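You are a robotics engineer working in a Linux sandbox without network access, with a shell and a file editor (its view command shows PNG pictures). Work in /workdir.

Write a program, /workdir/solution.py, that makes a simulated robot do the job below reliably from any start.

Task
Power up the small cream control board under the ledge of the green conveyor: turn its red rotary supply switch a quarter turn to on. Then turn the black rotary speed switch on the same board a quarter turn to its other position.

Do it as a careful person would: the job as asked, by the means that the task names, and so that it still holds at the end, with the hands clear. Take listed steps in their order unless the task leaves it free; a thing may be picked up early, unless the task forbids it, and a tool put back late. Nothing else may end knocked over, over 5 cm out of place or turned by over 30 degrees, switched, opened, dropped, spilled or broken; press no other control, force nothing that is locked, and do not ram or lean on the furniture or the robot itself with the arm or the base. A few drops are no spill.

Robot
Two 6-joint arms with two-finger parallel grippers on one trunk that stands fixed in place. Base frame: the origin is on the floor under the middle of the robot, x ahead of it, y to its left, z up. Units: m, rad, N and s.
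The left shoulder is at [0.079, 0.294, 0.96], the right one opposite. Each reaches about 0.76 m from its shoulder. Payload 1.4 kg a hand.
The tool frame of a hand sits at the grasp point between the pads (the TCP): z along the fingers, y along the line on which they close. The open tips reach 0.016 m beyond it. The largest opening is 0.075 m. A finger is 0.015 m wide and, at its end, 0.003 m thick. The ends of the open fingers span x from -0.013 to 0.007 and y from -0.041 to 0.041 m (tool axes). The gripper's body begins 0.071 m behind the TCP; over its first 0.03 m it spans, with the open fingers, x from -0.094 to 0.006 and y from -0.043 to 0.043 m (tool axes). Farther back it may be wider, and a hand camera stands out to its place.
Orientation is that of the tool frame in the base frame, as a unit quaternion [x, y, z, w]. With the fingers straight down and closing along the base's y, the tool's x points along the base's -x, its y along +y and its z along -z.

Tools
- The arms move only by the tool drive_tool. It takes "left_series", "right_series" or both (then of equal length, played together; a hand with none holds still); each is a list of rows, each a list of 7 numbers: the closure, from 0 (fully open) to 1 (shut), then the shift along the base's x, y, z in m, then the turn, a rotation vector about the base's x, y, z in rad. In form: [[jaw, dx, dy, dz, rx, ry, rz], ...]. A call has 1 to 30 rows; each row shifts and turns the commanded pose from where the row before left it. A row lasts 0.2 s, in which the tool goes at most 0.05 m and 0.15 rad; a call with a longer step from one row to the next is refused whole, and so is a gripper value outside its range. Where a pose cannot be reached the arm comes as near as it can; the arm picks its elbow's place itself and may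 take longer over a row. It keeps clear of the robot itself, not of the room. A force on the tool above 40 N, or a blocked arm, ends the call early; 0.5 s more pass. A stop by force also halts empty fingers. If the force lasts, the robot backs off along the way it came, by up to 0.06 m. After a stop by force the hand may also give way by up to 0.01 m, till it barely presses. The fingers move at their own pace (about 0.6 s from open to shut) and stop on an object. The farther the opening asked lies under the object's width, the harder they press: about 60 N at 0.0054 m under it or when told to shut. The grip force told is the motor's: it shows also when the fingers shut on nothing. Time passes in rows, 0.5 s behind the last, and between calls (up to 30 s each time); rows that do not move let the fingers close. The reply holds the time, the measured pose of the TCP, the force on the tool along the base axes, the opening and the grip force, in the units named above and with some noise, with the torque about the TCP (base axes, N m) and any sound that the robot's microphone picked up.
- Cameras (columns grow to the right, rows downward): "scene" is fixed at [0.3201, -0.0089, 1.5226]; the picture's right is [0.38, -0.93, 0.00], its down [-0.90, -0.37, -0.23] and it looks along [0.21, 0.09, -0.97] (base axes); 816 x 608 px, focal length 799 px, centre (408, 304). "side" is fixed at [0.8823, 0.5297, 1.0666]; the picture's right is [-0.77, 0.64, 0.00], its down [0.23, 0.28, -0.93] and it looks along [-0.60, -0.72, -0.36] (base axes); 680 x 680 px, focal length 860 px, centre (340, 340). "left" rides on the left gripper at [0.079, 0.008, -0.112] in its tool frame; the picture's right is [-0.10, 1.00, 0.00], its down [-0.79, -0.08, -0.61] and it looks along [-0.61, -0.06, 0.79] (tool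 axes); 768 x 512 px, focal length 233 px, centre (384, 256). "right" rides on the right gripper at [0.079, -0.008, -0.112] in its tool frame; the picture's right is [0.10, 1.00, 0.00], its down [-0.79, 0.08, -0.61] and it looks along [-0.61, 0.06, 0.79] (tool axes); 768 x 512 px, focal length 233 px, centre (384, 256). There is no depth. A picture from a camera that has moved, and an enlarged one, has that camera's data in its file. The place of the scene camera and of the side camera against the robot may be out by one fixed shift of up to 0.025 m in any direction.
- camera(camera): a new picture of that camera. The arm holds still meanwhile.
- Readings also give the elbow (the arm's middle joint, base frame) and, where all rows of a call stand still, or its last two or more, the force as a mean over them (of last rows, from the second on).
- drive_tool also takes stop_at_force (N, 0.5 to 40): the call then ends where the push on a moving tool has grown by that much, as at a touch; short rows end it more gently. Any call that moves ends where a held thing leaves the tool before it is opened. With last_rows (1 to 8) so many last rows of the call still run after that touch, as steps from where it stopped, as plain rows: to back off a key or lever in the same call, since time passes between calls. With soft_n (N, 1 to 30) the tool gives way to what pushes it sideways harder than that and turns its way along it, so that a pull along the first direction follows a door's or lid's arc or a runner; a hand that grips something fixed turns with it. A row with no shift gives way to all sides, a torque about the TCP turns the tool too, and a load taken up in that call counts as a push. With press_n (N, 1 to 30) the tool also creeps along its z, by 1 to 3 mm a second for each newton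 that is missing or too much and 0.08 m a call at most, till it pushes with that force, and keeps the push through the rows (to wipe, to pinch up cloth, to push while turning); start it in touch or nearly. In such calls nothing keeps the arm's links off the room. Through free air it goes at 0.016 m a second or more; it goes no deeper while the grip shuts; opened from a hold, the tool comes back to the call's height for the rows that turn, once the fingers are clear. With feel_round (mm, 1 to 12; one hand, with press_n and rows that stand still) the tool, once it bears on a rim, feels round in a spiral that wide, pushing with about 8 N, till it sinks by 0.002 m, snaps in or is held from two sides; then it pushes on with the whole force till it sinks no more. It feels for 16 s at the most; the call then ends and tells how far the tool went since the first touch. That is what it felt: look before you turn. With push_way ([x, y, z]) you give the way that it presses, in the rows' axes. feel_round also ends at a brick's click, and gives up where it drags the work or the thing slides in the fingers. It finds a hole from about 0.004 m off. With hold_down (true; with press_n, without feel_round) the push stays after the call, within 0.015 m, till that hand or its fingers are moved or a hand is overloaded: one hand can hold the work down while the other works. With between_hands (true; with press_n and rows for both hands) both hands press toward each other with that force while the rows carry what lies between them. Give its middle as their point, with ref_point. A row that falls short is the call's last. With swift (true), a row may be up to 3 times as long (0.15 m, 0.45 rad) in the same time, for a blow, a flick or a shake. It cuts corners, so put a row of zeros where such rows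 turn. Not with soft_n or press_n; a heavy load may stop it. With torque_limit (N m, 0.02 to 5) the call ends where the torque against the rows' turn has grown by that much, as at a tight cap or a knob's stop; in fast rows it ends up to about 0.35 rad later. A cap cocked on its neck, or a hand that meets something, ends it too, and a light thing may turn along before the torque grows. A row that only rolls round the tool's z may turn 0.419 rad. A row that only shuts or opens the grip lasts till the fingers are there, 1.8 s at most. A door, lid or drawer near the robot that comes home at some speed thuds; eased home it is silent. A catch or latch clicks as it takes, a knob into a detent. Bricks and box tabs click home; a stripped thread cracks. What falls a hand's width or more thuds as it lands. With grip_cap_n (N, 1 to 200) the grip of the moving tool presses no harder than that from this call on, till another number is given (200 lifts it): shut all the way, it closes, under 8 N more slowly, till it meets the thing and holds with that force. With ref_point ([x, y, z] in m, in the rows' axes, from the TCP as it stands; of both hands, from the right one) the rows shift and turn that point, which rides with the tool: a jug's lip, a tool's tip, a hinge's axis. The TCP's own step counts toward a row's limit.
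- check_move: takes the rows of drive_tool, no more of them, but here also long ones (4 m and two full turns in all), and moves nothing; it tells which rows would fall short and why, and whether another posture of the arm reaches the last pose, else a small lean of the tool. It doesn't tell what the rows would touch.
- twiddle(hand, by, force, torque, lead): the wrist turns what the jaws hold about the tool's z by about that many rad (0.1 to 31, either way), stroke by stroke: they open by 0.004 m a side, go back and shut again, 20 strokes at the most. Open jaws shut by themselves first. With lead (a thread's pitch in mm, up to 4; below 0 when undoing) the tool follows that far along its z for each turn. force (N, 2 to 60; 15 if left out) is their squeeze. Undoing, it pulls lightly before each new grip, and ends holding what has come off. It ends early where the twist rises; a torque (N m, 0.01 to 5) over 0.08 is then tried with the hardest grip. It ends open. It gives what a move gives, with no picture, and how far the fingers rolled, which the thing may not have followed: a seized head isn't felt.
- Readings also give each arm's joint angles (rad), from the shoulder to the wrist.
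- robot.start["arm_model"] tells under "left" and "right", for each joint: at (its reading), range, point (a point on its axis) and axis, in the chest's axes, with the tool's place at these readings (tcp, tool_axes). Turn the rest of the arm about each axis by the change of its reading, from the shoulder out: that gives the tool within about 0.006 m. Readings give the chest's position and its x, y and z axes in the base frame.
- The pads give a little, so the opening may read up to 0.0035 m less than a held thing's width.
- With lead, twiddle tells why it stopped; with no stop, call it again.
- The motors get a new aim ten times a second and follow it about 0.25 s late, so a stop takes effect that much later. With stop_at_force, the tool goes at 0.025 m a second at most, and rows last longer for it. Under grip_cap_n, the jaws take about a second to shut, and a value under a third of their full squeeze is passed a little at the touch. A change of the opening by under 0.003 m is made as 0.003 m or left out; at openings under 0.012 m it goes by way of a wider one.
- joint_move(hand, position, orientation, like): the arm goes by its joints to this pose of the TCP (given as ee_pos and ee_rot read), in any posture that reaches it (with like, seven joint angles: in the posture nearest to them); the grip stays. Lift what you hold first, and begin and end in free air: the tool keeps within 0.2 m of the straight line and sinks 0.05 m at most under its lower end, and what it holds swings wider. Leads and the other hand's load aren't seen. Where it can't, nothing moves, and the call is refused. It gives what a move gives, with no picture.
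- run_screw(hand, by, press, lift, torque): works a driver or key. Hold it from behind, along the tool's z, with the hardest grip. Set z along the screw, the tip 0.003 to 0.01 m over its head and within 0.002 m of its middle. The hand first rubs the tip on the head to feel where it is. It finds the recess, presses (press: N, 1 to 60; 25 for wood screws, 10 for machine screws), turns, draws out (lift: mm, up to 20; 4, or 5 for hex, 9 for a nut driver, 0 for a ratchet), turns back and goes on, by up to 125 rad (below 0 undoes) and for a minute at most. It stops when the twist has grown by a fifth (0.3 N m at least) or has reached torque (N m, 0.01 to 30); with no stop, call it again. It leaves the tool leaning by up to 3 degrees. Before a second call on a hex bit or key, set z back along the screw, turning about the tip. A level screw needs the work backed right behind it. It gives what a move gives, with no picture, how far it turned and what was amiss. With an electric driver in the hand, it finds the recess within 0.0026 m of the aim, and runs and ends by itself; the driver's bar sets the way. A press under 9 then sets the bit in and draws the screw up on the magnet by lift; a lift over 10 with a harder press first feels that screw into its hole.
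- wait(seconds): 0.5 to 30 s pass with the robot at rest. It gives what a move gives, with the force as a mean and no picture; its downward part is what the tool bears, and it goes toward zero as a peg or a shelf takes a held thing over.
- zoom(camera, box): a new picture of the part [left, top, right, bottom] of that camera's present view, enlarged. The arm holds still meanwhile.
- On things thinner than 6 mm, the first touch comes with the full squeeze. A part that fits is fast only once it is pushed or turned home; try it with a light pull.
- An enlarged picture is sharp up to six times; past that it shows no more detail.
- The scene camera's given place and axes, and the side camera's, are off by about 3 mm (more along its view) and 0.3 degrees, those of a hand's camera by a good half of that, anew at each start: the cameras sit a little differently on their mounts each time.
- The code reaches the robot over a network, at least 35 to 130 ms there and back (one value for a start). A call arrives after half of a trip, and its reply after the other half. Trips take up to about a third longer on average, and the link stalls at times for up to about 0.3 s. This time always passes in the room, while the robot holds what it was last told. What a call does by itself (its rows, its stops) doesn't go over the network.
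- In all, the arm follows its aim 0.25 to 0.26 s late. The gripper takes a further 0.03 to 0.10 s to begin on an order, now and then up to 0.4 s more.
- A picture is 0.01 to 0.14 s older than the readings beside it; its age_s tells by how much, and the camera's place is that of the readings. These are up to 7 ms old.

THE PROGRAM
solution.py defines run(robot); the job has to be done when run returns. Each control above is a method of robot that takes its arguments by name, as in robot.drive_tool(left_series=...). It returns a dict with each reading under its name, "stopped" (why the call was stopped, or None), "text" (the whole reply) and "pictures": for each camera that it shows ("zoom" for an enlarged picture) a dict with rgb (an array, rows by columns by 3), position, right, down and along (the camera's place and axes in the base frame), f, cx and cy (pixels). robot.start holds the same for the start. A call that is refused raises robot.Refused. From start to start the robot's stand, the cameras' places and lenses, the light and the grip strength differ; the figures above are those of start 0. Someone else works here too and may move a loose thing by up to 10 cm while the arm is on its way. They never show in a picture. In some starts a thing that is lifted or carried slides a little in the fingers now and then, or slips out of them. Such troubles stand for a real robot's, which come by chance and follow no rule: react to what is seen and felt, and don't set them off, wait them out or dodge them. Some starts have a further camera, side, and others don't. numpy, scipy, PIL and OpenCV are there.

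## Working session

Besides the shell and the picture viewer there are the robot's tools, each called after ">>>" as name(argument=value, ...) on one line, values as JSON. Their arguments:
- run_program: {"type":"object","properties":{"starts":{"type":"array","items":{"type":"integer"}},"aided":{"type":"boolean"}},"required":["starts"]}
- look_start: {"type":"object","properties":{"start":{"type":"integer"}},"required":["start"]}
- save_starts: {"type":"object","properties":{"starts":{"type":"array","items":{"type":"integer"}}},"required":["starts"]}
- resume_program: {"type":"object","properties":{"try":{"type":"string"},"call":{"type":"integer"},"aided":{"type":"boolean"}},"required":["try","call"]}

Start 0 reads:
clock: 0.0
left_ee_pos: [0.3453, 0.1934, 0.9564]
left_ee_rot: [0.0, 1.0, 0.003, 0.003]
left_force: [-0.9, 0.0, 0.2]
left_ft_torque: [-0.02, -0.04, 0.0]
left_grip_width: 0.075
left_gripper_force: 0.1
left_joint angles: [0.316, 0.281, 0.0, 1.595, 1.26, 1.578, 0.316]
left_elbow: [0.1488, 0.271, 1.2139]
right_ee_pos: [0.3536, -0.1727, 0.9362]
right_ee_rot: [-0.001, 1.0, 0.003, -0.001]
right_force: [-0.5, -1.0, 0.3]
right_ft_torque: [0.0, -0.01, 0.01]
right_grip_width: 0.075
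right_gripper_force: 0.1
right_joint angles: [0.358, 0.351, 0.0, 1.585, 1.206, 1.566, 0.356]
right_elbow: [0.1641, -0.2609, 1.2079]
chest position: [-0.0002, 0.0002, 0.9602]
chest axes: [[1.0, 0.0, 0.0], [0.0, 1.0, 0.0], [0.0, 0.0, 1.0]]
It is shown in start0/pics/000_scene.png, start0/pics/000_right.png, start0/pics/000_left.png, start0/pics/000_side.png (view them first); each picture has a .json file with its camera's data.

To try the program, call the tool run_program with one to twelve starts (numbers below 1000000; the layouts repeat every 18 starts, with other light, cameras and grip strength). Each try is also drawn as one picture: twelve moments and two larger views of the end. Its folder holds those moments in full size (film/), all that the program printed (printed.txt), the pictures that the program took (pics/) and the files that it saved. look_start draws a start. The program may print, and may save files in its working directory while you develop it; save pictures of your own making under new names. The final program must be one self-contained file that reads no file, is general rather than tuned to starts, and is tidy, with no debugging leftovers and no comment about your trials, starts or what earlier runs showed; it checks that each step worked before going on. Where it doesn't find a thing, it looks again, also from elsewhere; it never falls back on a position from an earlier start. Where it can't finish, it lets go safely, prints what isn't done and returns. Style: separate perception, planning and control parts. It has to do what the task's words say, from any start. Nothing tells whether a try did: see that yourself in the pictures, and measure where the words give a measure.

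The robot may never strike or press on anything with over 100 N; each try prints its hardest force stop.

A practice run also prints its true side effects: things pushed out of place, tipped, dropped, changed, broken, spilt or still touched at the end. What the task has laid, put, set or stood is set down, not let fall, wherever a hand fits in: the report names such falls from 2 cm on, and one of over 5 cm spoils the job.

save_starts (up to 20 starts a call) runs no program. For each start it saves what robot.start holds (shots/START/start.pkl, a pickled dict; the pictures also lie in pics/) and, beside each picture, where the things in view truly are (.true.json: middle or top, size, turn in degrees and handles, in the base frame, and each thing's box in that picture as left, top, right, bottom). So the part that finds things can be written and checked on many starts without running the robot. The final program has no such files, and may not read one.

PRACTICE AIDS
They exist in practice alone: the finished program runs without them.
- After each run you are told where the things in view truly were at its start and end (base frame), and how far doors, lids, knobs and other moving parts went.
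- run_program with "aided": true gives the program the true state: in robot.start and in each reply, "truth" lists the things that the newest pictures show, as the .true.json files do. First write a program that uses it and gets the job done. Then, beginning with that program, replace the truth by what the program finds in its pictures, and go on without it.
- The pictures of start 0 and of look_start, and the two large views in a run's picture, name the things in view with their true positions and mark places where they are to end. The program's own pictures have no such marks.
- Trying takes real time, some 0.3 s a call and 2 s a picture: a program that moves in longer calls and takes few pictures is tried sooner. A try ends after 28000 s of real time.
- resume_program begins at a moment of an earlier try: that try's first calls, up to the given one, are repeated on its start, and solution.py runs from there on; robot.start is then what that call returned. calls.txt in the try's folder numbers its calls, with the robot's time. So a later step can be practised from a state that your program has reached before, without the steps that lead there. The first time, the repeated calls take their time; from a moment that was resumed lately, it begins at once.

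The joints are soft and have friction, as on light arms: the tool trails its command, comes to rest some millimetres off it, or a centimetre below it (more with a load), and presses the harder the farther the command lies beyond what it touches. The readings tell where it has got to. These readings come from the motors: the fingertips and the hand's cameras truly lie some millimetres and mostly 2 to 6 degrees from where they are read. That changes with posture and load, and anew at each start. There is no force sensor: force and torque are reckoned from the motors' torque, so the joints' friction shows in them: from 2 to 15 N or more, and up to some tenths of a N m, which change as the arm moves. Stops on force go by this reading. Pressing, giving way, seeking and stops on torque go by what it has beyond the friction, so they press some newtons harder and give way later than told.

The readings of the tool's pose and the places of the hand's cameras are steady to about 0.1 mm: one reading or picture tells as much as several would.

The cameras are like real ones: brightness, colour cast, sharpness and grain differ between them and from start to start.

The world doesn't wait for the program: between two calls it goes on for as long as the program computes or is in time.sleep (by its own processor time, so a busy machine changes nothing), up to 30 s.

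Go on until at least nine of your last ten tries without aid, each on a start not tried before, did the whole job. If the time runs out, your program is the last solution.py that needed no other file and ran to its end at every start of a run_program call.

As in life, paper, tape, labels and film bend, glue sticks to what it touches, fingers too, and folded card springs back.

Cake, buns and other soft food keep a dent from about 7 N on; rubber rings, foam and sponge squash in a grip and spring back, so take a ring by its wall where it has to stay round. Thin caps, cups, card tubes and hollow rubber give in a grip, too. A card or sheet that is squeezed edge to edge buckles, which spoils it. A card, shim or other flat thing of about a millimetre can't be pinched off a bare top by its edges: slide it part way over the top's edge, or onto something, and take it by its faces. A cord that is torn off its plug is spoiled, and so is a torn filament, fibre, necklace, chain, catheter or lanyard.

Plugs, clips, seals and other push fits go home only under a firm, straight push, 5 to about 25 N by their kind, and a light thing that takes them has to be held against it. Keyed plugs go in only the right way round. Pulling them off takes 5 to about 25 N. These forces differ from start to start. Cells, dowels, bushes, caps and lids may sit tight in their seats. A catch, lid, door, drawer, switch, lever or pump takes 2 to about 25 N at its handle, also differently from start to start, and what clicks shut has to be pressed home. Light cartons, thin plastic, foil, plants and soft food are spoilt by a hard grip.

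```bash
cd /workdir; ls -laR . | head -50; cat start0/pics/*.json; nproc; free -g; python3 -c "import cv2, scipy, numpy, PIL; print(cv2.__version__, scipy.__version__, numpy.__version__, PIL.__version__)"
```

```text
.:
total 16
drwxr-xr-x  4 agent agent 4096 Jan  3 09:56 .
drwxr-xr-x 22 root  root  4096 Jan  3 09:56 ..
drwxr-xr-x  2 agent agent 4096 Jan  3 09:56 pics
drwxr-xr-x  3 agent agent 4096 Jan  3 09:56 start0

./pics:
total 8
drwxr-xr-x 2 agent agent 4096 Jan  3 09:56 .
drwxr-xr-x 4 agent agent 4096 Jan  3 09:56 ..

./start0:
total 12
drwxr-xr-x 3 agent agent 4096 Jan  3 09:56 .
drwxr-xr-x 4 agent agent 4096 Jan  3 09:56 ..
drwxr-xr-x 2 agent agent 4096 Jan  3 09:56 pics

./start0/pics:
total 2120
drwxr-xr-x 2 agent agent   4096 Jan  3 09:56 .
drwxr-xr-x 3 agent agent   4096 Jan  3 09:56 ..
-rw-r--r-- 1 agent agent    195 Jan  1  1970 000_left.json
-rw-r--r-- 1 agent agent 488322 Jan  1  1970 000_left.png
-rw-r--r-- 1 agent agent    197 Jan  1  1970 000_right.json
-rw-r--r-- 1 agent agent 498578 Jan  1  1970 000_right.png
-rw-r--r-- 1 agent agent    198 Jan  1  1970 000_scene.json
-rw-r--r-- 1 agent agent 588468 Jan  1  1970 000_scene.png
-rw-r--r-- 1 agent agent    198 Jan  1  1970 000_side.json
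-rw-r--r-- 1 agent agent 564832 Jan  1  1970 000_side.png
{"position": [0.2658, 0.2, 1.0677], "right": [0.0983, 0.9952, 0.0055], "down": [0.7839, -0.0808, 0.6155], "along": [0.613, -0.0562, -0.7881], "f": 233.4, "cx": 384.0, "cy": 256.0, "age_s": 0.097}{"position": [0.2742, -0.1816, 1.0489], "right": [-0.0989, 0.995, 0.0059], "down": [0.7893, 0.0748, 0.6094], "along": [0.6059, 0.065, -0.7928], "f": 233.4, "cx": 384.0, "cy": 256.0, "age_s": 0.117}{"position": [0.3201, -0.0089, 1.5226], "right": [0.3764, -0.9264, 0.0], "down": [-0.902, -0.3665, -0.2282], "along": [0.2115, 0.0859, -0.9736], "f": 799.0, "cx": 408.0, "cy": 304.0, "age_s": 0.124}{"position": [0.8823, 0.5297, 1.0666], "right": [-0.7679, 0.6406, 0.0], "down": [0.2301, 0.2759, -0.9332], "along": [-0.5978, -0.7166, -0.3592], "f": 859.9, "cx": 340.0, "cy": 340.0, "age_s": 0.107}2
               total        used        free      shared  buff/cache   available
Mem:               3           0           3           0           0           3
Swap:              0           0           0
4.12.0 1.16.1 2.3.5 12.3.0
```

View /workdir/start0/pics/000_scene.png

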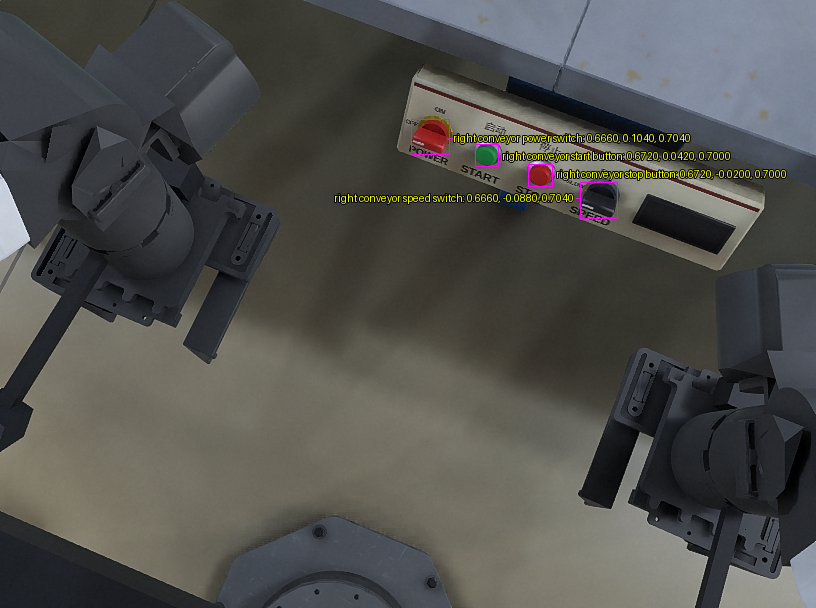

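View /workdir/start0/pics/000_side.png

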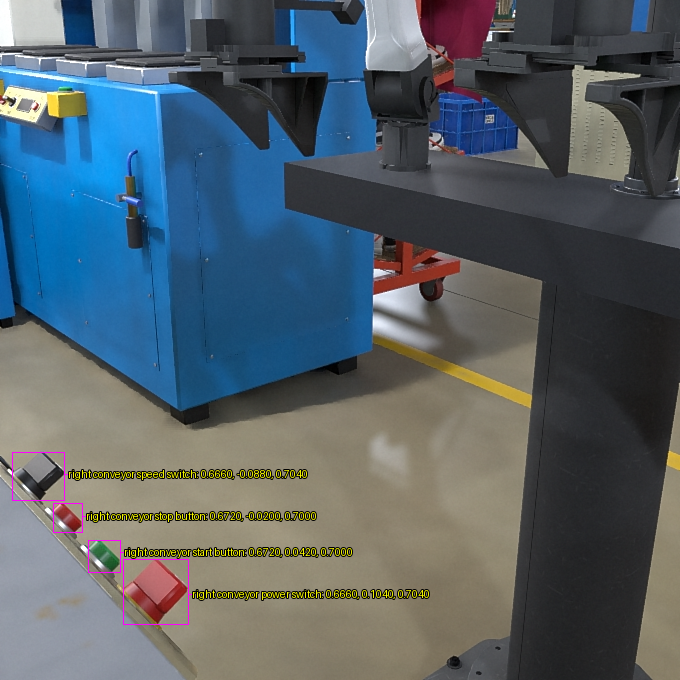

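View /workdir/start0/pics/000_left.png

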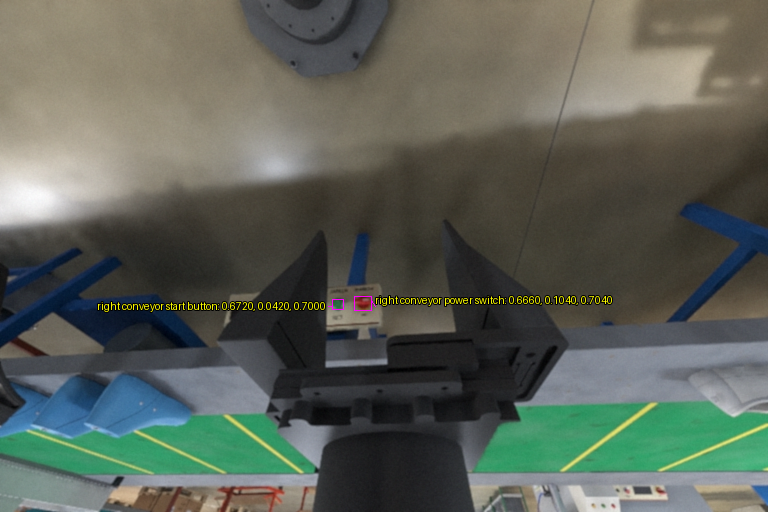

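View /workdir/start0/pics/000_right.png

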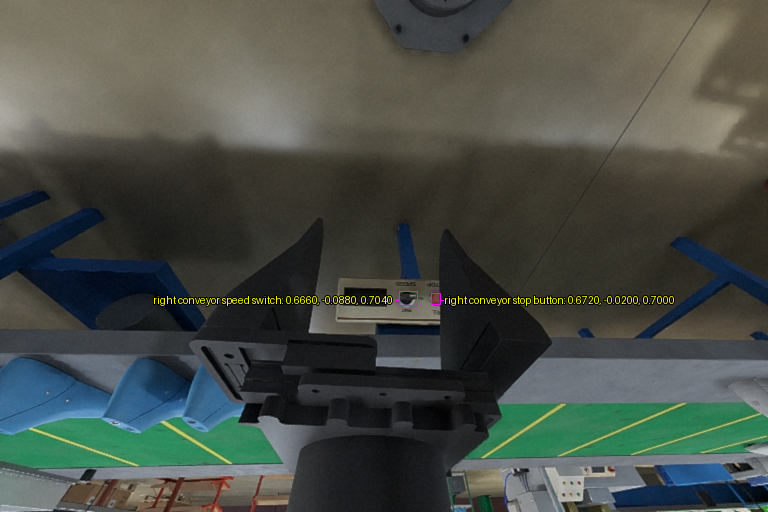

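>>> save_starts(starts=[0,1,2,3,4,5,6,7,8,9,10,11,12,13,14,15,16,17])

```text
shots/0: start.pkl, pics/000_scene.true.json, pics/000_right.true.json, pics/000_left.true.json, pics/000_side.true.json
shots/1: start.pkl, pics/000_scene.true.json, pics/000_right.true.json, pics/000_left.true.json, pics/000_side.true.json
shots/2: start.pkl, pics/000_scene.true.json, pics/000_right.true.json, pics/000_left.true.json, pics/000_side.true.json
shots/3: start.pkl, pics/000_scene.true.json, pics/000_right.true.json, pics/000_left.true.json, pics/000_side.true.json
shots/4: start.pkl, pics/000_scene.true.json, pics/000_right.true.json, pics/000_left.true.json, pics/000_side.true.json
shots/5: start.pkl, pics/000_scene.true.json, pics/000_right.true.json, pics/000_left.true.json, pics/000_side.true.json
shots/6: start.pkl, pics/000_scene.true.json, pics/000_right.true.json, pics/000_left.true.json, pics/000_side.true.json
shots/7: start.pkl, pics/000_scene.true.json, pics/000_right.true.json, pics/000_left.true.json, pics/000_side.true.json
shots/8: start.pkl, pics/000_scene.true.json, pics/000_right.true.json, pics/000_left.true.json, pics/000_side.true.json
shots/9: start.pkl, pics/000_scene.true.json, pics/000_right.true.json, pics/000_left.true.json, pics/000_side.true.json
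shots/10: start.pkl, pics/000_scene.true.json, pics/000_right.true.json, pics/000_left.true.json, pics/000_side.true.json
shots/11: start.pkl, pics/000_scene.true.json, pics/000_right.true.json, pics/000_left.true.json, pics/000_side.true.json
shots/12: start.pkl, pics/000_scene.true.json, pics/000_right.true.json, pics/000_left.true.json, pics/000_side.true.json
shots/13: start.pkl, pics/000_scene.true.json, pics/000_right.true.json, pics/000_left.true.json, pics/000_side.true.json
shots/14: start.pkl, pics/000_scene.true.json, pics/000_right.true.json, pics/000_left.true.json, pics/000_side.true.json
shots/15: start.pkl, pics/000_scene.true.json, pics/000_right.true.json, pics/000_left.true.json, pics/000_side.true.json
shots/16: start.pkl, pics/000_scene.true.json, pics/000_right.true.json, pics/000_left.true.json, pics/000_side.true.json
shots/17: start.pkl, pics/000_scene.true.json, pics/000_right.true.json, pics/000_left.true.json, pics/000_side.true.json
```

```bash
cd /workdir; ls shots/0 shots/0/pics shots/1/pics; cat shots/0/pics/000_scene.true.json; echo; python3 -c "
import pickle,pprint
s=pickle.load(open('shots/0/start.pkl','rb'))
for k,v in s.items():
    if k=='pictures':
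        for c,p in v.items(): print(c,{a:(b if a!='rgb' else b.shape) for a,b in p.items()})
    else: print(k); pprint.pprint(v,width=200)
"
```

```text
shots/0:
pics
start.pkl

shots/0/pics:
000_left.json
000_left.png
000_left.true.json
000_right.json
000_right.png
000_right.true.json
000_scene.json
000_scene.png
000_scene.true.json
000_side.json
000_side.png
000_side.true.json

shots/1/pics:
000_left.json
000_left.png
000_left.true.json
000_right.json
000_right.png
000_right.true.json
000_scene.json
000_scene.png
000_scene.true.json
000_side.json
000_side.png
000_side.true.json
{"time_s": 0.0, "things": [{"name": "right conveyor power switch", "centre": [0.666, 0.104, 0.704], "handles": [[0.661, 0.104, 0.707]], "moves": "turns", "axis": [0.87, 0.0, -0.5], "pivot": [0.678, 0.104, 0.697], "now": 0.0, "shut_open": [0.0, 90.0], "box": [411, 119, 449, 154]}, {"name": "right conveyor speed switch", "centre": [0.666, -0.088, 0.704], "handles": [[0.661, -0.088, 0.707]], "moves": "turns", "axis": [0.87, 0.0, -0.5], "pivot": [0.678, -0.088, 0.697], "now": 0.0, "shut_open": [0.0, 90.0], "box": [580, 182, 617, 218]}, {"name": "right conveyor stop button", "centre": [0.672, -0.02, 0.7], "handles": [[0.667, -0.02, 0.703]], "moves": "slides", "axis": [0.87, 0.0, -0.5], "now": -0.0, "shut_open": [0.0, 0.004], "box": [528, 164, 552, 186]}, {"name": "right conveyor start button", "centre": [0.672, 0.042, 0.7], "handles": [[0.667, 0.042, 0.703]], "moves": "slides", "axis": [0.87, 0.0, -0.5], "now": -0.0, "shut_open": [0.0, 0.004], "box": [475, 144, 498, 166]}]}
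stopped
None
text
('clock: 0.0\n'
 'left_ee_pos: [0.3453, 0.1934, 0.9564]\n'
 'left_ee_rot: [0.0, 1.0, 0.003, 0.003]\n'
 'left_force: [-0.9, 0.0, 0.2]\n'
 'left_ft_torque: [-0.02, -0.04, 0.0]\n'
 'left_grip_width: 0.075\n'
 'left_gripper_force: 0.1\n'
 'left_joint angles: [0.316, 0.281, 0.0, 1.595, 1.26, 1.578, 0.316]\n'
 'left_elbow: [0.1488, 0.271, 1.2139]\n'
 'right_ee_pos: [0.3536, -0.1727, 0.9362]\n'
 'right_ee_rot: [-0.001, 1.0, 0.003, -0.001]\n'
 'right_force: [-0.5, -1.0, 0.3]\n'
 'right_ft_torque: [0.0, -0.01, 0.01]\n'
 'right_grip_width: 0.075\n'
 'right_gripper_force: 0.1\n'
 'right_joint angles: [0.358, 0.351, 0.0, 1.585, 1.206, 1.566, 0.356]\n'
 'right_elbow: [0.1641, -0.2609, 1.2079]\n'
 'chest position: [-0.0002, 0.0002, 0.9602]\n'
 'chest axes: [[1.0, 0.0, 0.0], [0.0, 1.0, 0.0], [0.0, 0.0, 1.0]]')
clock
0.0
left_ee_pos
[0.3453, 0.1934, 0.9564]
left_ee_rot
[0.0, 1.0, 0.003, 0.003]
left_force
[-0.9, 0.0, 0.2]
left_ft_torque
[-0.02, -0.04, 0.0]
left_grip_width
0.075
left_gripper_force
0.1
left_joint angles
[0.316, 0.281, 0.0, 1.595, 1.26, 1.578, 0.316]
left_elbow
[0.1488, 0.271, 1.2139]
right_ee_pos
[0.3536, -0.1727, 0.9362]
right_ee_rot
[-0.001, 1.0, 0.003, -0.001]
right_force
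[-0.5, -1.0, 0.3]
right_ft_torque
[0.0, -0.01, 0.01]
right_grip_width
0.075
right_gripper_force
0.1
right_joint angles
[0.358, 0.351, 0.0, 1.585, 1.206, 1.566, 0.356]
right_elbow
[0.1641, -0.2609, 1.2079]
chest position
[-0.0002, 0.0002, 0.9602]
chest axes
[[1.0, 0.0, 0.0], [0.0, 1.0, 0.0], [0.0, 0.0, 1.0]]
scene {'position': array([ 0.3201, -0.0089,  1.5226]), 'right': array([ 0.3764, -0.9264,  0.    ]), 'down': array([-0.902 , -0.3665, -0.2282]), 'along': array([ 0.2115,  0.0859, -0.9736]), 'f': 799.0, 'cx': 408.0, 'cy': 304.0, 'age_s': 0.124, 'rgb': (608, 816, 3)}
right {'position': array([ 0.2742, -0.1816,  1.0489]), 'right': array([-0.0989,  0.995 ,  0.0059]), 'down': array([0.7893, 0.0748, 0.6094]), 'along': array([ 0.6059,  0.065 , -0.7928]), 'f': 233.4, 'cx': 384.0, 'cy': 256.0, 'age_s': 0.117, 'rgb': (512, 768, 3)}
left {'position': array([0.2658, 0.2   , 1.0677]), 'right': array([0.0983, 0.9952, 0.0055]), 'down': array([ 0.7839, -0.0808,  0.6155]), 'along': array([ 0.613 , -0.0562, -0.7881]), 'f': 233.4, 'cx': 384.0, 'cy': 256.0, 'age_s': 0.097, 'rgb': (512, 768, 3)}
side {'position': array([0.8823, 0.5297, 1.0666]), 'right': array([-0.7679,  0.6406,  0.    ]), 'down': array([ 0.2301,  0.2759, -0.9332]), 'along': array([-0.5978, -0.7166, -0.3592]), 'f': 859.9, 'cx': 340.0, 'cy': 340.0, 'age_s': 0.107, 'rgb': (680, 680, 3)}
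arm_model
{'left': {'at': [0.31608, 0.28152, 0.0, 1.59488, 1.26083, 1.57708, 0.31556],
          'axis': [[0.0, 0.0, -1.0], [0.3109, 0.9504, 0.0], [0.0, 0.0, 0.0], [0.3109, 0.9504, 0.0], [0.3109, 0.9504, 0.0], [0.9504, -0.3109, 0.0044], [-0.0061, -0.0045, 1.0]],
          'point': [[0.06, 0.3, -0.0409], [0.079, 0.2938, 0.0], [0.079, 0.2938, 0.0], [0.1487, 0.2709, 0.2536], [0.388, 0.1927, 0.2371], [0.4258, 0.1803, 0.1633], [0.3885, 0.1928, 0.1278]],
          'range': [[-2.58309, 3.01942], [-1.53589, 2.05949], [0.0, 0.0], [0.03491, 3.05433], [-1.53589, 1.53589], [0.03491, 3.10669], [-2.05949, 2.05949]],
          'slides': [False, False, False, False, False, False, False],
          'tcp': [0.3453, 0.1934, -0.0035],
          'tool_axes': [[-1.0, 0.0006, -0.0061], [0.0005, 1.0, 0.0046], [0.0061, 0.0045, -1.0]]},
 'right': {'at': [0.35797, 0.35081, 0.0, 1.58546, 1.20602, 1.56539, 0.35605],
           'axis': [[0.0, 0.0, 1.0], [-0.3504, 0.9366, 0.0], [0.0, 0.0, 0.0], [-0.3504, 0.9366, 0.0], [-0.3504, 0.9366, 0.0], [-0.9366, -0.3504, 0.0007], [-0.0026, 0.0048, -1.0]],
           'point': [[0.06, -0.3, -0.0409], [0.0787, -0.293, 0.0], [0.0787, -0.293, 0.0], [0.1637, -0.2612, 0.2479], [0.3981, -0.1735, 0.2164], [0.435, -0.1597, 0.1424], [0.398, -0.1734, 0.1071]],
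           'range': [[-2.58309, 3.01942], [-1.53589, 2.05949], [0.0, 0.0], [0.03491, 3.05433], [-1.53589, 1.53589], [0.03491, 3.10669], [-2.05949, 2.05949]],
           'slides': [False, False, False, False, False, False, False],
           'tcp': [0.3536, -0.1728, -0.0238],
           'tool_axes': [[-1.0, -0.0018, 0.0026], [-0.0018, 1.0, 0.0048], [-0.0026, 0.0048, -1.0]]}}
```

```bash
cd /workdir; python3 -c "
import pickle,json,numpy as np
for i in range(18):
    s=pickle.load(open(f'shots/{i}/start.pkl','rb'))
    print(i,list(s['pictures']),s['left_ee_pos'],s['right_ee_pos'],s['chest position'])
    p=s['pictures']['scene'];print('   scene',p['position'],p['along'],p['f'],p['rgb'].shape)
    t=json.load(open(f'shots/{i}/pics/000_scene.true.json'))
    for x in (t if isinstance(t,list) else t.get('things',t)): print('    ',x)
"
```

```text
0 ['scene', 'right', 'left', 'side'] [0.3453, 0.1934, 0.9564] [0.3536, -0.1727, 0.9362] [-0.0002, 0.0002, 0.9602]
   scene [ 0.3201 -0.0089  1.5226] [ 0.2115  0.0859 -0.9736] 799.0 (608, 816, 3)
     {'name': 'right conveyor power switch', 'centre': [0.666, 0.104, 0.704], 'handles': [[0.661, 0.104, 0.707]], 'moves': 'turns', 'axis': [0.87, 0.0, -0.5], 'pivot': [0.678, 0.104, 0.697], 'now': 0.0, 'shut_open': [0.0, 90.0], 'box': [411, 119, 449, 154]}
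     {'name': 'right conveyor speed switch', 'centre': [0.666, -0.088, 0.704], 'handles': [[0.661, -0.088, 0.707]], 'moves': 'turns', 'axis': [0.87, 0.0, -0.5], 'pivot': [0.678, -0.088, 0.697], 'now': 0.0, 'shut_open': [0.0, 90.0], 'box': [580, 182, 617, 218]}
     {'name': 'right conveyor stop button', 'centre': [0.672, -0.02, 0.7], 'handles': [[0.667, -0.02, 0.703]], 'moves': 'slides', 'axis': [0.87, 0.0, -0.5], 'now': -0.0, 'shut_open': [0.0, 0.004], 'box': [528, 164, 552, 186]}
     {'name': 'right conveyor start button', 'centre': [0.672, 0.042, 0.7], 'handles': [[0.667, 0.042, 0.703]], 'moves': 'slides', 'axis': [0.87, 0.0, -0.5], 'now': -0.0, 'shut_open': [0.0, 0.004], 'box': [475, 144, 498, 166]}
1 ['scene', 'right', 'left', 'side'] [0.3592, 0.2435, 0.9607] [0.3073, -0.1286, 0.9788] [-0.0002, 0.0001, 0.9601]
   scene [0.5617 0.0187 1.581 ] [-0.0692  0.0463 -0.9965] 835.2 (608, 816, 3)
     {'name': 'right conveyor power switch', 'centre': [0.716, 0.154, 0.704], 'handles': [[0.711, 0.154, 0.707]], 'moves': 'turns', 'axis': [0.87, 0.0, -0.5], 'pivot': [0.728, 0.154, 0.697], 'now': 0.0, 'shut_open': [0.0, 90.0], 'box': [565, 403, 606, 444]}
     {'name': 'right conveyor speed switch', 'centre': [0.716, -0.038, 0.704], 'handles': [[0.711, -0.038, 0.707]], 'moves': 'turns', 'axis': [0.87, 0.0, -0.5], 'pivot': [0.728, -0.038, 0.697], 'now': 0.0, 'shut_open': [0.0, 90.0], 'box': [408, 510, 450, 551]}
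2 ['scene', 'right', 'left', 'side'] [0.304, 0.1402, 0.958] [0.3139, -0.1119, 0.9513] [0.0, -0.0001, 0.96]
   scene [0.521  0.0906 1.5571] [ 0.0476 -0.1361 -0.9896] 835.2 (608, 816, 3)
     {'name': 'right conveyor power switch', 'centre': [0.716, 0.104, 0.704], 'handles': [[0.711, 0.104, 0.707]], 'moves': 'turns', 'axis': [0.87, 0.0, -0.5], 'pivot': [0.728, 0.104, 0.697], 'now': 0.0, 'shut_open': [0.0, 90.0], 'box': [206, 363, 245, 403]}
     {'name': 'right conveyor speed switch', 'centre': [0.716, -0.088, 0.704], 'handles': [[0.711, -0.088, 0.707]], 'moves': 'turns', 'axis': [0.87, 0.0, -0.5], 'pivot': [0.728, -0.088, 0.697], 'now': 0.0, 'shut_open': [0.0, 90.0], 'box': [273, 189, 311, 226]}
3 ['scene', 'right', 'left', 'side'] [0.3665, 0.1476, 0.935] [0.2604, -0.0821, 1.0008] [-0.0, -0.0, 0.9601]
   scene [ 0.5968 -0.1529  1.5277] [-0.1873  0.2297 -0.9551] 832.2 (608, 816, 3)
     {'name': 'right conveyor power switch', 'centre': [0.666, 0.104, 0.704], 'handles': [[0.661, 0.104, 0.707]], 'moves': 'turns', 'axis': [0.87, 0.0, -0.5], 'pivot': [0.678, 0.104, 0.697], 'now': 0.0, 'shut_open': [0.0, 90.0], 'box': [595, 378, 637, 422]}
     {'name': 'right conveyor speed switch', 'centre': [0.666, -0.088, 0.704], 'handles': [[0.661, -0.088, 0.707]], 'moves': 'turns', 'axis': [0.87, 0.0, -0.5], 'pivot': [0.678, -0.088, 0.697], 'now': 0.0, 'shut_open': [0.0, 90.0], 'box': [475, 535, 520, 582]}
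     {'name': 'right conveyor start button', 'centre': [0.672, 0.042, 0.7], 'handles': [[0.667, 0.042, 0.703]], 'moves': 'slides', 'axis': [0.87, 0.0, -0.5], 'now': -0.0, 'shut_open': [0.0, 0.004], 'box': [571, 443, 596, 467]}
     {'name': 'right conveyor stop button', 'centre': [0.672, -0.02, 0.7], 'handles': [[0.667, -0.02, 0.703]], 'moves': 'slides', 'axis': [0.87, 0.0, -0.5], 'now': -0.0, 'shut_open': [0.0, 0.004], 'box': [534, 493, 558, 518]}
4 ['scene', 'right', 'left', 'side'] [0.2981, 0.1529, 0.9845] [0.3122, -0.1149, 0.988] [-0.0, -0.0001, 0.9601]
   scene [0.2656 0.1385 1.5269] [ 0.3    -0.1796 -0.9369] 766.6 (608, 816, 3)
     {'name': 'right conveyor power switch', 'centre': [0.716, 0.154, 0.704], 'handles': [[0.711, 0.154, 0.707]], 'moves': 'turns', 'axis': [0.87, 0.0, -0.5], 'pivot': [0.728, 0.154, 0.697], 'now': 0.0, 'shut_open': [0.0, 90.0], 'box': [187, 226, 221, 259]}
     {'name': 'right conveyor speed switch', 'centre': [0.716, -0.038, 0.704], 'handles': [[0.711, -0.038, 0.707]], 'moves': 'turns', 'axis': [0.87, 0.0, -0.5], 'pivot': [0.728, -0.038, 0.697], 'now': 0.0, 'shut_open': [0.0, 90.0], 'box': [331, 152, 366, 183]}
5 ['scene', 'right', 'left', 'side'] [0.3021, 0.14, 0.9924] [0.3574, -0.1691, 0.9111] [-0.0001, 0.0, 0.9601]
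   scene [ 0.4157 -0.1747  1.5522] [ 0.1079  0.2998 -0.9479] 835.2 (608, 816, 3)
     {'name': 'right conveyor power switch', 'centre': [0.716, 0.104, 0.704], 'handles': [[0.711, 0.104, 0.707]], 'moves': 'turns', 'axis': [0.87, 0.0, -0.5], 'pivot': [0.728, 0.104, 0.697], 'now': 0.0, 'shut_open': [0.0, 90.0], 'box': [559, 215, 596, 247]}
     {'name': 'right conveyor speed switch', 'centre': [0.716, -0.088, 0.704], 'handles': [[0.711, -0.088, 0.707]], 'moves': 'turns', 'axis': [0.87, 0.0, -0.5], 'pivot': [0.728, -0.088, 0.697], 'now': 0.0, 'shut_open': [0.0, 90.0], 'box': [633, 374, 672, 412]}
     {'name': 'right conveyor stop button', 'centre': [0.722, -0.02, 0.7], 'handles': [[0.717, -0.02, 0.703]], 'moves': 'slides', 'axis': [0.87, 0.0, -0.5], 'now': -0.0, 'shut_open': [0.0, 0.004], 'box': [618, 320, 640, 343]}
6 ['scene', 'right', 'left', 'side'] [0.2992, 0.1503, 0.9908] [0.2565, -0.092, 1.0062] [0.0, 0.0, 0.96]
   scene [ 0.5563 -0.1314  1.5414] [-0.1134  0.2583 -0.9594] 835.2 (608, 816, 3)
     {'name': 'right conveyor power switch', 'centre': [0.666, 0.104, 0.704], 'handles': [[0.661, 0.104, 0.707]], 'moves': 'turns', 'axis': [0.87, 0.0, -0.5], 'pivot': [0.678, 0.104, 0.697], 'now': 0.0, 'shut_open': [0.0, 90.0], 'box': [576, 359, 616, 401]}
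     {'name': 'right conveyor speed switch', 'centre': [0.666, -0.088, 0.704], 'handles': [[0.661, -0.088, 0.707]], 'moves': 'turns', 'axis': [0.87, 0.0, -0.5], 'pivot': [0.678, -0.088, 0.697], 'now': 0.0, 'shut_open': [0.0, 90.0], 'box': [505, 540, 547, 585]}
7 ['scene', 'right', 'left', 'side'] [0.3273, 0.2226, 0.9629] [0.3215, -0.0833, 0.9013] [0.0002, 0.0, 0.9601]
   scene [ 0.4996 -0.1411  1.5268] [ 0.0174  0.3384 -0.9408] 835.2 (608, 816, 3)
     {'name': 'right conveyor power switch', 'centre': [0.716, 0.154, 0.704], 'handles': [[0.711, 0.154, 0.707]], 'moves': 'turns', 'axis': [0.87, 0.0, -0.5], 'pivot': [0.728, 0.154, 0.697], 'now': 0.0, 'shut_open': [0.0, 90.0], 'box': [587, 283, 623, 320]}
     {'name': 'right conveyor speed switch', 'centre': [0.716, -0.038, 0.704], 'handles': [[0.711, -0.038, 0.707]], 'moves': 'turns', 'axis': [0.87, 0.0, -0.5], 'pivot': [0.728, -0.038, 0.697], 'now': 0.0, 'shut_open': [0.0, 90.0], 'box': [611, 472, 650, 511]}
8 ['scene', 'right', 'left', 'side'] [0.3947, 0.1925, 0.9115] [0.3549, -0.1719, 0.9142] [0.0001, 0.0001, 0.9603]
   scene [0.4399 0.2044 1.5129] [ 0.1227 -0.3262 -0.9373] 835.2 (608, 816, 3)
     {'name': 'right conveyor power switch', 'centre': [0.716, 0.104, 0.704], 'handles': [[0.711, 0.104, 0.707]], 'moves': 'turns', 'axis': [0.87, 0.0, -0.5], 'pivot': [0.728, 0.104, 0.697], 'now': 0.0, 'shut_open': [0.0, 90.0], 'box': [171, 374, 212, 413]}
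     {'name': 'right conveyor speed switch', 'centre': [0.716, -0.088, 0.704], 'handles': [[0.711, -0.088, 0.707]], 'moves': 'turns', 'axis': [0.87, 0.0, -0.5], 'pivot': [0.728, -0.088, 0.697], 'now': 0.0, 'shut_open': [0.0, 90.0], 'box': [252, 210, 290, 244]}
     {'name': 'right conveyor start button', 'centre': [0.722, 0.042, 0.7], 'handles': [[0.717, 0.042, 0.703]], 'moves': 'slides', 'axis': [0.87, 0.0, -0.5], 'now': -0.0, 'shut_open': [0.0, 0.004], 'box': [203, 323, 226, 348]}
     {'name': 'right conveyor stop button', 'centre': [0.722, -0.02, 0.7], 'handles': [[0.717, -0.02, 0.703]], 'moves': 'slides', 'axis': [0.87, 0.0, -0.5], 'now': -0.0, 'shut_open': [0.0, 0.004], 'box': [229, 271, 251, 294]}
9 ['scene', 'right', 'left', 'side'] [0.3477, 0.1867, 0.9338] [0.3121, -0.1191, 0.9509] [-0.0002, -0.0001, 0.9599]
   scene [0.6092 0.0523 1.5403] [-0.2045 -0.0748 -0.976 ] 797.4 (608, 816, 3)
     {'name': 'right conveyor power switch', 'centre': [0.666, 0.104, 0.704], 'handles': [[0.661, 0.104, 0.707]], 'moves': 'turns', 'axis': [0.87, 0.0, -0.5], 'pivot': [0.678, 0.104, 0.697], 'now': 0.0, 'shut_open': [0.0, 90.0], 'box': [426, 528, 467, 570]}
     {'name': 'right conveyor speed switch', 'centre': [0.666, -0.088, 0.704], 'handles': [[0.661, -0.088, 0.707]], 'moves': 'turns', 'axis': [0.87, 0.0, -0.5], 'pivot': [0.678, -0.088, 0.697], 'now': 0.0, 'shut_open': [0.0, 90.0], 'box': [247, 461, 286, 501]}
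     {'name': 'right conveyor start button', 'centre': [0.672, 0.042, 0.7], 'handles': [[0.667, 0.042, 0.703]], 'moves': 'slides', 'axis': [0.87, 0.0, -0.5], 'now': -0.0, 'shut_open': [0.0, 0.004], 'box': [372, 522, 397, 543]}
     {'name': 'right conveyor stop button', 'centre': [0.672, -0.02, 0.7], 'handles': [[0.667, -0.02, 0.703]], 'moves': 'slides', 'axis': [0.87, 0.0, -0.5], 'now': -0.0, 'shut_open': [0.0, 0.004], 'box': [314, 500, 339, 521]}
10 ['scene', 'right', 'left', 'side'] [0.3033, 0.1316, 0.9984] [0.3234, -0.0838, 0.9227] [-0.0002, 0.0, 0.96]
   scene [0.5922 0.0159 1.5654] [-0.0959  0.0784 -0.9923] 835.2 (608, 816, 3)
     {'name': 'right conveyor power switch', 'centre': [0.716, 0.154, 0.704], 'handles': [[0.711, 0.154, 0.707]], 'moves': 'turns', 'axis': [0.87, 0.0, -0.5], 'pivot': [0.728, 0.154, 0.697], 'now': 0.0, 'shut_open': [0.0, 90.0], 'box': [576, 409, 618, 452]}
     {'name': 'right conveyor speed switch', 'centre': [0.716, -0.038, 0.704], 'handles': [[0.711, -0.038, 0.707]], 'moves': 'turns', 'axis': [0.87, 0.0, -0.5], 'pivot': [0.728, -0.038, 0.697], 'now': 0.0, 'shut_open': [0.0, 90.0], 'box': [428, 534, 471, 577]}
11 ['scene', 'right', 'left', 'side'] [0.3055, 0.1362, 0.9858] [0.3503, -0.1821, 0.9514] [0.0001, 0.0, 0.9598]
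   scene [ 0.3458 -0.197   1.5338] [ 0.2141  0.3395 -0.9159] 835.2 (608, 816, 3)
     {'name': 'right conveyor power switch', 'centre': [0.716, 0.104, 0.704], 'handles': [[0.711, 0.104, 0.707]], 'moves': 'turns', 'axis': [0.87, 0.0, -0.5], 'pivot': [0.728, 0.104, 0.697], 'now': 0.0, 'shut_open': [0.0, 90.0], 'box': [532, 215, 569, 247]}
     {'name': 'right conveyor speed switch', 'centre': [0.716, -0.088, 0.704], 'handles': [[0.711, -0.088, 0.707]], 'moves': 'turns', 'axis': [0.87, 0.0, -0.5], 'pivot': [0.728, -0.088, 0.697], 'now': 0.0, 'shut_open': [0.0, 90.0], 'box': [639, 350, 679, 387]}
12 ['scene', 'right', 'left', 'side'] [0.2962, 0.1528, 1.006] [0.326, -0.0754, 0.9556] [-0.0, -0.0001, 0.9601]
   scene [0.5959 0.1882 1.5496] [-0.1033 -0.1803 -0.9782] 835.2 (608, 816, 3)
     {'name': 'right conveyor power switch', 'centre': [0.716, 0.154, 0.704], 'handles': [[0.711, 0.154, 0.707]], 'moves': 'turns', 'axis': [0.87, 0.0, -0.5], 'pivot': [0.728, 0.154, 0.697], 'now': 0.0, 'shut_open': [0.0, 90.0], 'box': [253, 491, 295, 535]}
     {'name': 'right conveyor speed switch', 'centre': [0.716, -0.038, 0.704], 'handles': [[0.711, -0.038, 0.707]], 'moves': 'turns', 'axis': [0.87, 0.0, -0.5], 'pivot': [0.728, -0.038, 0.697], 'now': 0.0, 'shut_open': [0.0, 90.0], 'box': [164, 322, 205, 364]}
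13 ['scene', 'right', 'left', 'side'] [0.3147, 0.1138, 0.9621] [0.3105, -0.1209, 0.9496] [0.0, 0.0001, 0.96]
   scene [ 0.3034 -0.1129  1.5213] [ 0.3567  0.2625 -0.8966] 835.2 (608, 816, 3)
     {'name': 'right conveyor power switch', 'centre': [0.716, 0.104, 0.704], 'handles': [[0.711, 0.104, 0.707]], 'moves': 'turns', 'axis': [0.87, 0.0, -0.5], 'pivot': [0.728, 0.104, 0.697], 'now': 0.0, 'shut_open': [0.0, 90.0], 'box': [440, 242, 478, 275]}
     {'name': 'right conveyor speed switch', 'centre': [0.716, -0.088, 0.704], 'handles': [[0.711, -0.088, 0.707]], 'moves': 'turns', 'axis': [0.87, 0.0, -0.5], 'pivot': [0.728, -0.088, 0.697], 'now': 0.0, 'shut_open': [0.0, 90.0], 'box': [590, 336, 630, 373]}
14 ['scene', 'right', 'left', 'side'] [0.3065, 0.135, 0.9989] [0.3593, -0.1604, 0.935] [0.0002, 0.0001, 0.9601]
   scene [0.7376 0.015  1.5362] [-0.3018 -0.0162 -0.9532] 835.2 (608, 816, 3)
     {'name': 'right conveyor power switch', 'centre': [0.716, 0.104, 0.704], 'handles': [[0.711, 0.104, 0.707]], 'moves': 'turns', 'axis': [0.87, 0.0, -0.5], 'pivot': [0.728, 0.104, 0.697], 'now': 0.0, 'shut_open': [0.0, 90.0], 'box': [493, 522, 533, 560]}
     {'name': 'right conveyor speed switch', 'centre': [0.716, -0.088, 0.704], 'handles': [[0.711, -0.088, 0.707]], 'moves': 'turns', 'axis': [0.87, 0.0, -0.5], 'pivot': [0.728, -0.088, 0.697], 'now': 0.0, 'shut_open': [0.0, 90.0], 'box': [291, 511, 330, 549]}
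15 ['scene', 'right', 'left', 'side'] [0.3227, 0.5269, 0.9462] [0.3601, -0.1599, 0.9127] [-0.0001, -0.0, 0.9601]
   scene [0.2569 0.1876 1.6456] [ 0.3233  0.0088 -0.9463] 695.1 (608, 816, 3)
     {'name': 'right conveyor power switch', 'centre': [0.716, 0.104, 0.704], 'handles': [[0.711, 0.104, 0.707]], 'moves': 'turns', 'axis': [0.87, 0.0, -0.5], 'pivot': [0.728, 0.104, 0.697], 'now': 0.0, 'shut_open': [0.0, 90.0], 'box': [456, 204, 481, 227]}
     {'name': 'right conveyor speed switch', 'centre': [0.716, -0.088, 0.704], 'handles': [[0.711, -0.088, 0.707]], 'moves': 'turns', 'axis': [0.87, 0.0, -0.5], 'pivot': [0.728, -0.088, 0.697], 'now': 0.0, 'shut_open': [0.0, 90.0], 'box': [587, 207, 614, 230]}
     {'name': 'right conveyor stop button', 'centre': [0.722, -0.02, 0.7], 'handles': [[0.717, -0.02, 0.703]], 'moves': 'slides', 'axis': [0.87, 0.0, -0.5], 'now': -0.0, 'shut_open': [0.0, 0.004], 'box': [544, 209, 561, 225]}
16 ['scene', 'right', 'left', 'side'] [0.3438, 0.1923, 0.9585] [0.3608, -0.1607, 0.9092] [0.0, 0.0, 0.96]
   scene [0.4654 0.0789 1.5544] [ 0.0779 -0.1154 -0.9903] 835.2 (608, 816, 3)
     {'name': 'right conveyor power switch', 'centre': [0.716, 0.104, 0.704], 'handles': [[0.711, 0.104, 0.707]], 'moves': 'turns', 'axis': [0.87, 0.0, -0.5], 'pivot': [0.728, 0.104, 0.697], 'now': 0.0, 'shut_open': [0.0, 90.0], 'box': [173, 296, 214, 337]}
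     {'name': 'right conveyor speed switch', 'centre': [0.716, -0.088, 0.704], 'handles': [[0.711, -0.088, 0.707]], 'moves': 'turns', 'axis': [0.87, 0.0, -0.5], 'pivot': [0.728, -0.088, 0.697], 'now': 0.0, 'shut_open': [0.0, 90.0], 'box': [283, 145, 323, 183]}
     {'name': 'right conveyor stop button', 'centre': [0.722, -0.02, 0.7], 'handles': [[0.717, -0.02, 0.703]], 'moves': 'slides', 'axis': [0.87, 0.0, -0.5], 'now': -0.0, 'shut_open': [0.0, 0.004], 'box': [248, 202, 271, 226]}
17 ['scene', 'right', 'left', 'side'] [0.3146, 0.1122, 0.9635] [0.3118, -0.121, 0.9553] [0.0001, -0.0, 0.9598]
   scene [0.5071 0.0764 1.5591] [ 0.0685 -0.1108 -0.9915] 835.2 (608, 816, 3)
     {'name': 'right conveyor power switch', 'centre': [0.716, 0.104, 0.704], 'handles': [[0.711, 0.104, 0.707]], 'moves': 'turns', 'axis': [0.87, 0.0, -0.5], 'pivot': [0.728, 0.104, 0.697], 'now': 0.0, 'shut_open': [0.0, 90.0], 'box': [198, 323, 239, 364]}
     {'name': 'right conveyor speed switch', 'centre': [0.716, -0.088, 0.704], 'handles': [[0.711, -0.088, 0.707]], 'moves': 'turns', 'axis': [0.87, 0.0, -0.5], 'pivot': [0.728, -0.088, 0.697], 'now': 0.0, 'shut_open': [0.0, 90.0], 'box': [302, 167, 342, 205]}
```

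```bash
cd /workdir; mkdir -p view; cat > mont.py <<'E'
import pickle,json,numpy as np,cv2
for cam,sc in (('scene',0.6),('side',0.5)):
  for g in range(2):
    ims=[]
    for i in range(9*g,9*g+9):
        s=pickle.load(open(f'shots/{i}/start.pkl','rb'))
        im=s['pictures'][cam]['rgb'][:,:,::-1].copy()
        im=cv2.resize(im,None,fx=sc,fy=sc,interpolation=cv2.INTER_AREA)
        cv2.putText(im,str(i),(5,20),0,0.7,(0,255,255),2)
        ims.append(im)
    h=max(a.shape[0] for a in ims);w=max(a.shape[1] for a in ims)
    ims=[cv2.copyMakeBorder(a,0,h-a.shape[0],0,w-a.shape[1],0) for a in ims]
    cv2.imwrite(f'view/m_{cam}{g}.png',np.vstack([np.hstack(ims[3*r:3*r+3]) for r in range(3)]))
E
python3 mont.py
```

```text
(no output)
```

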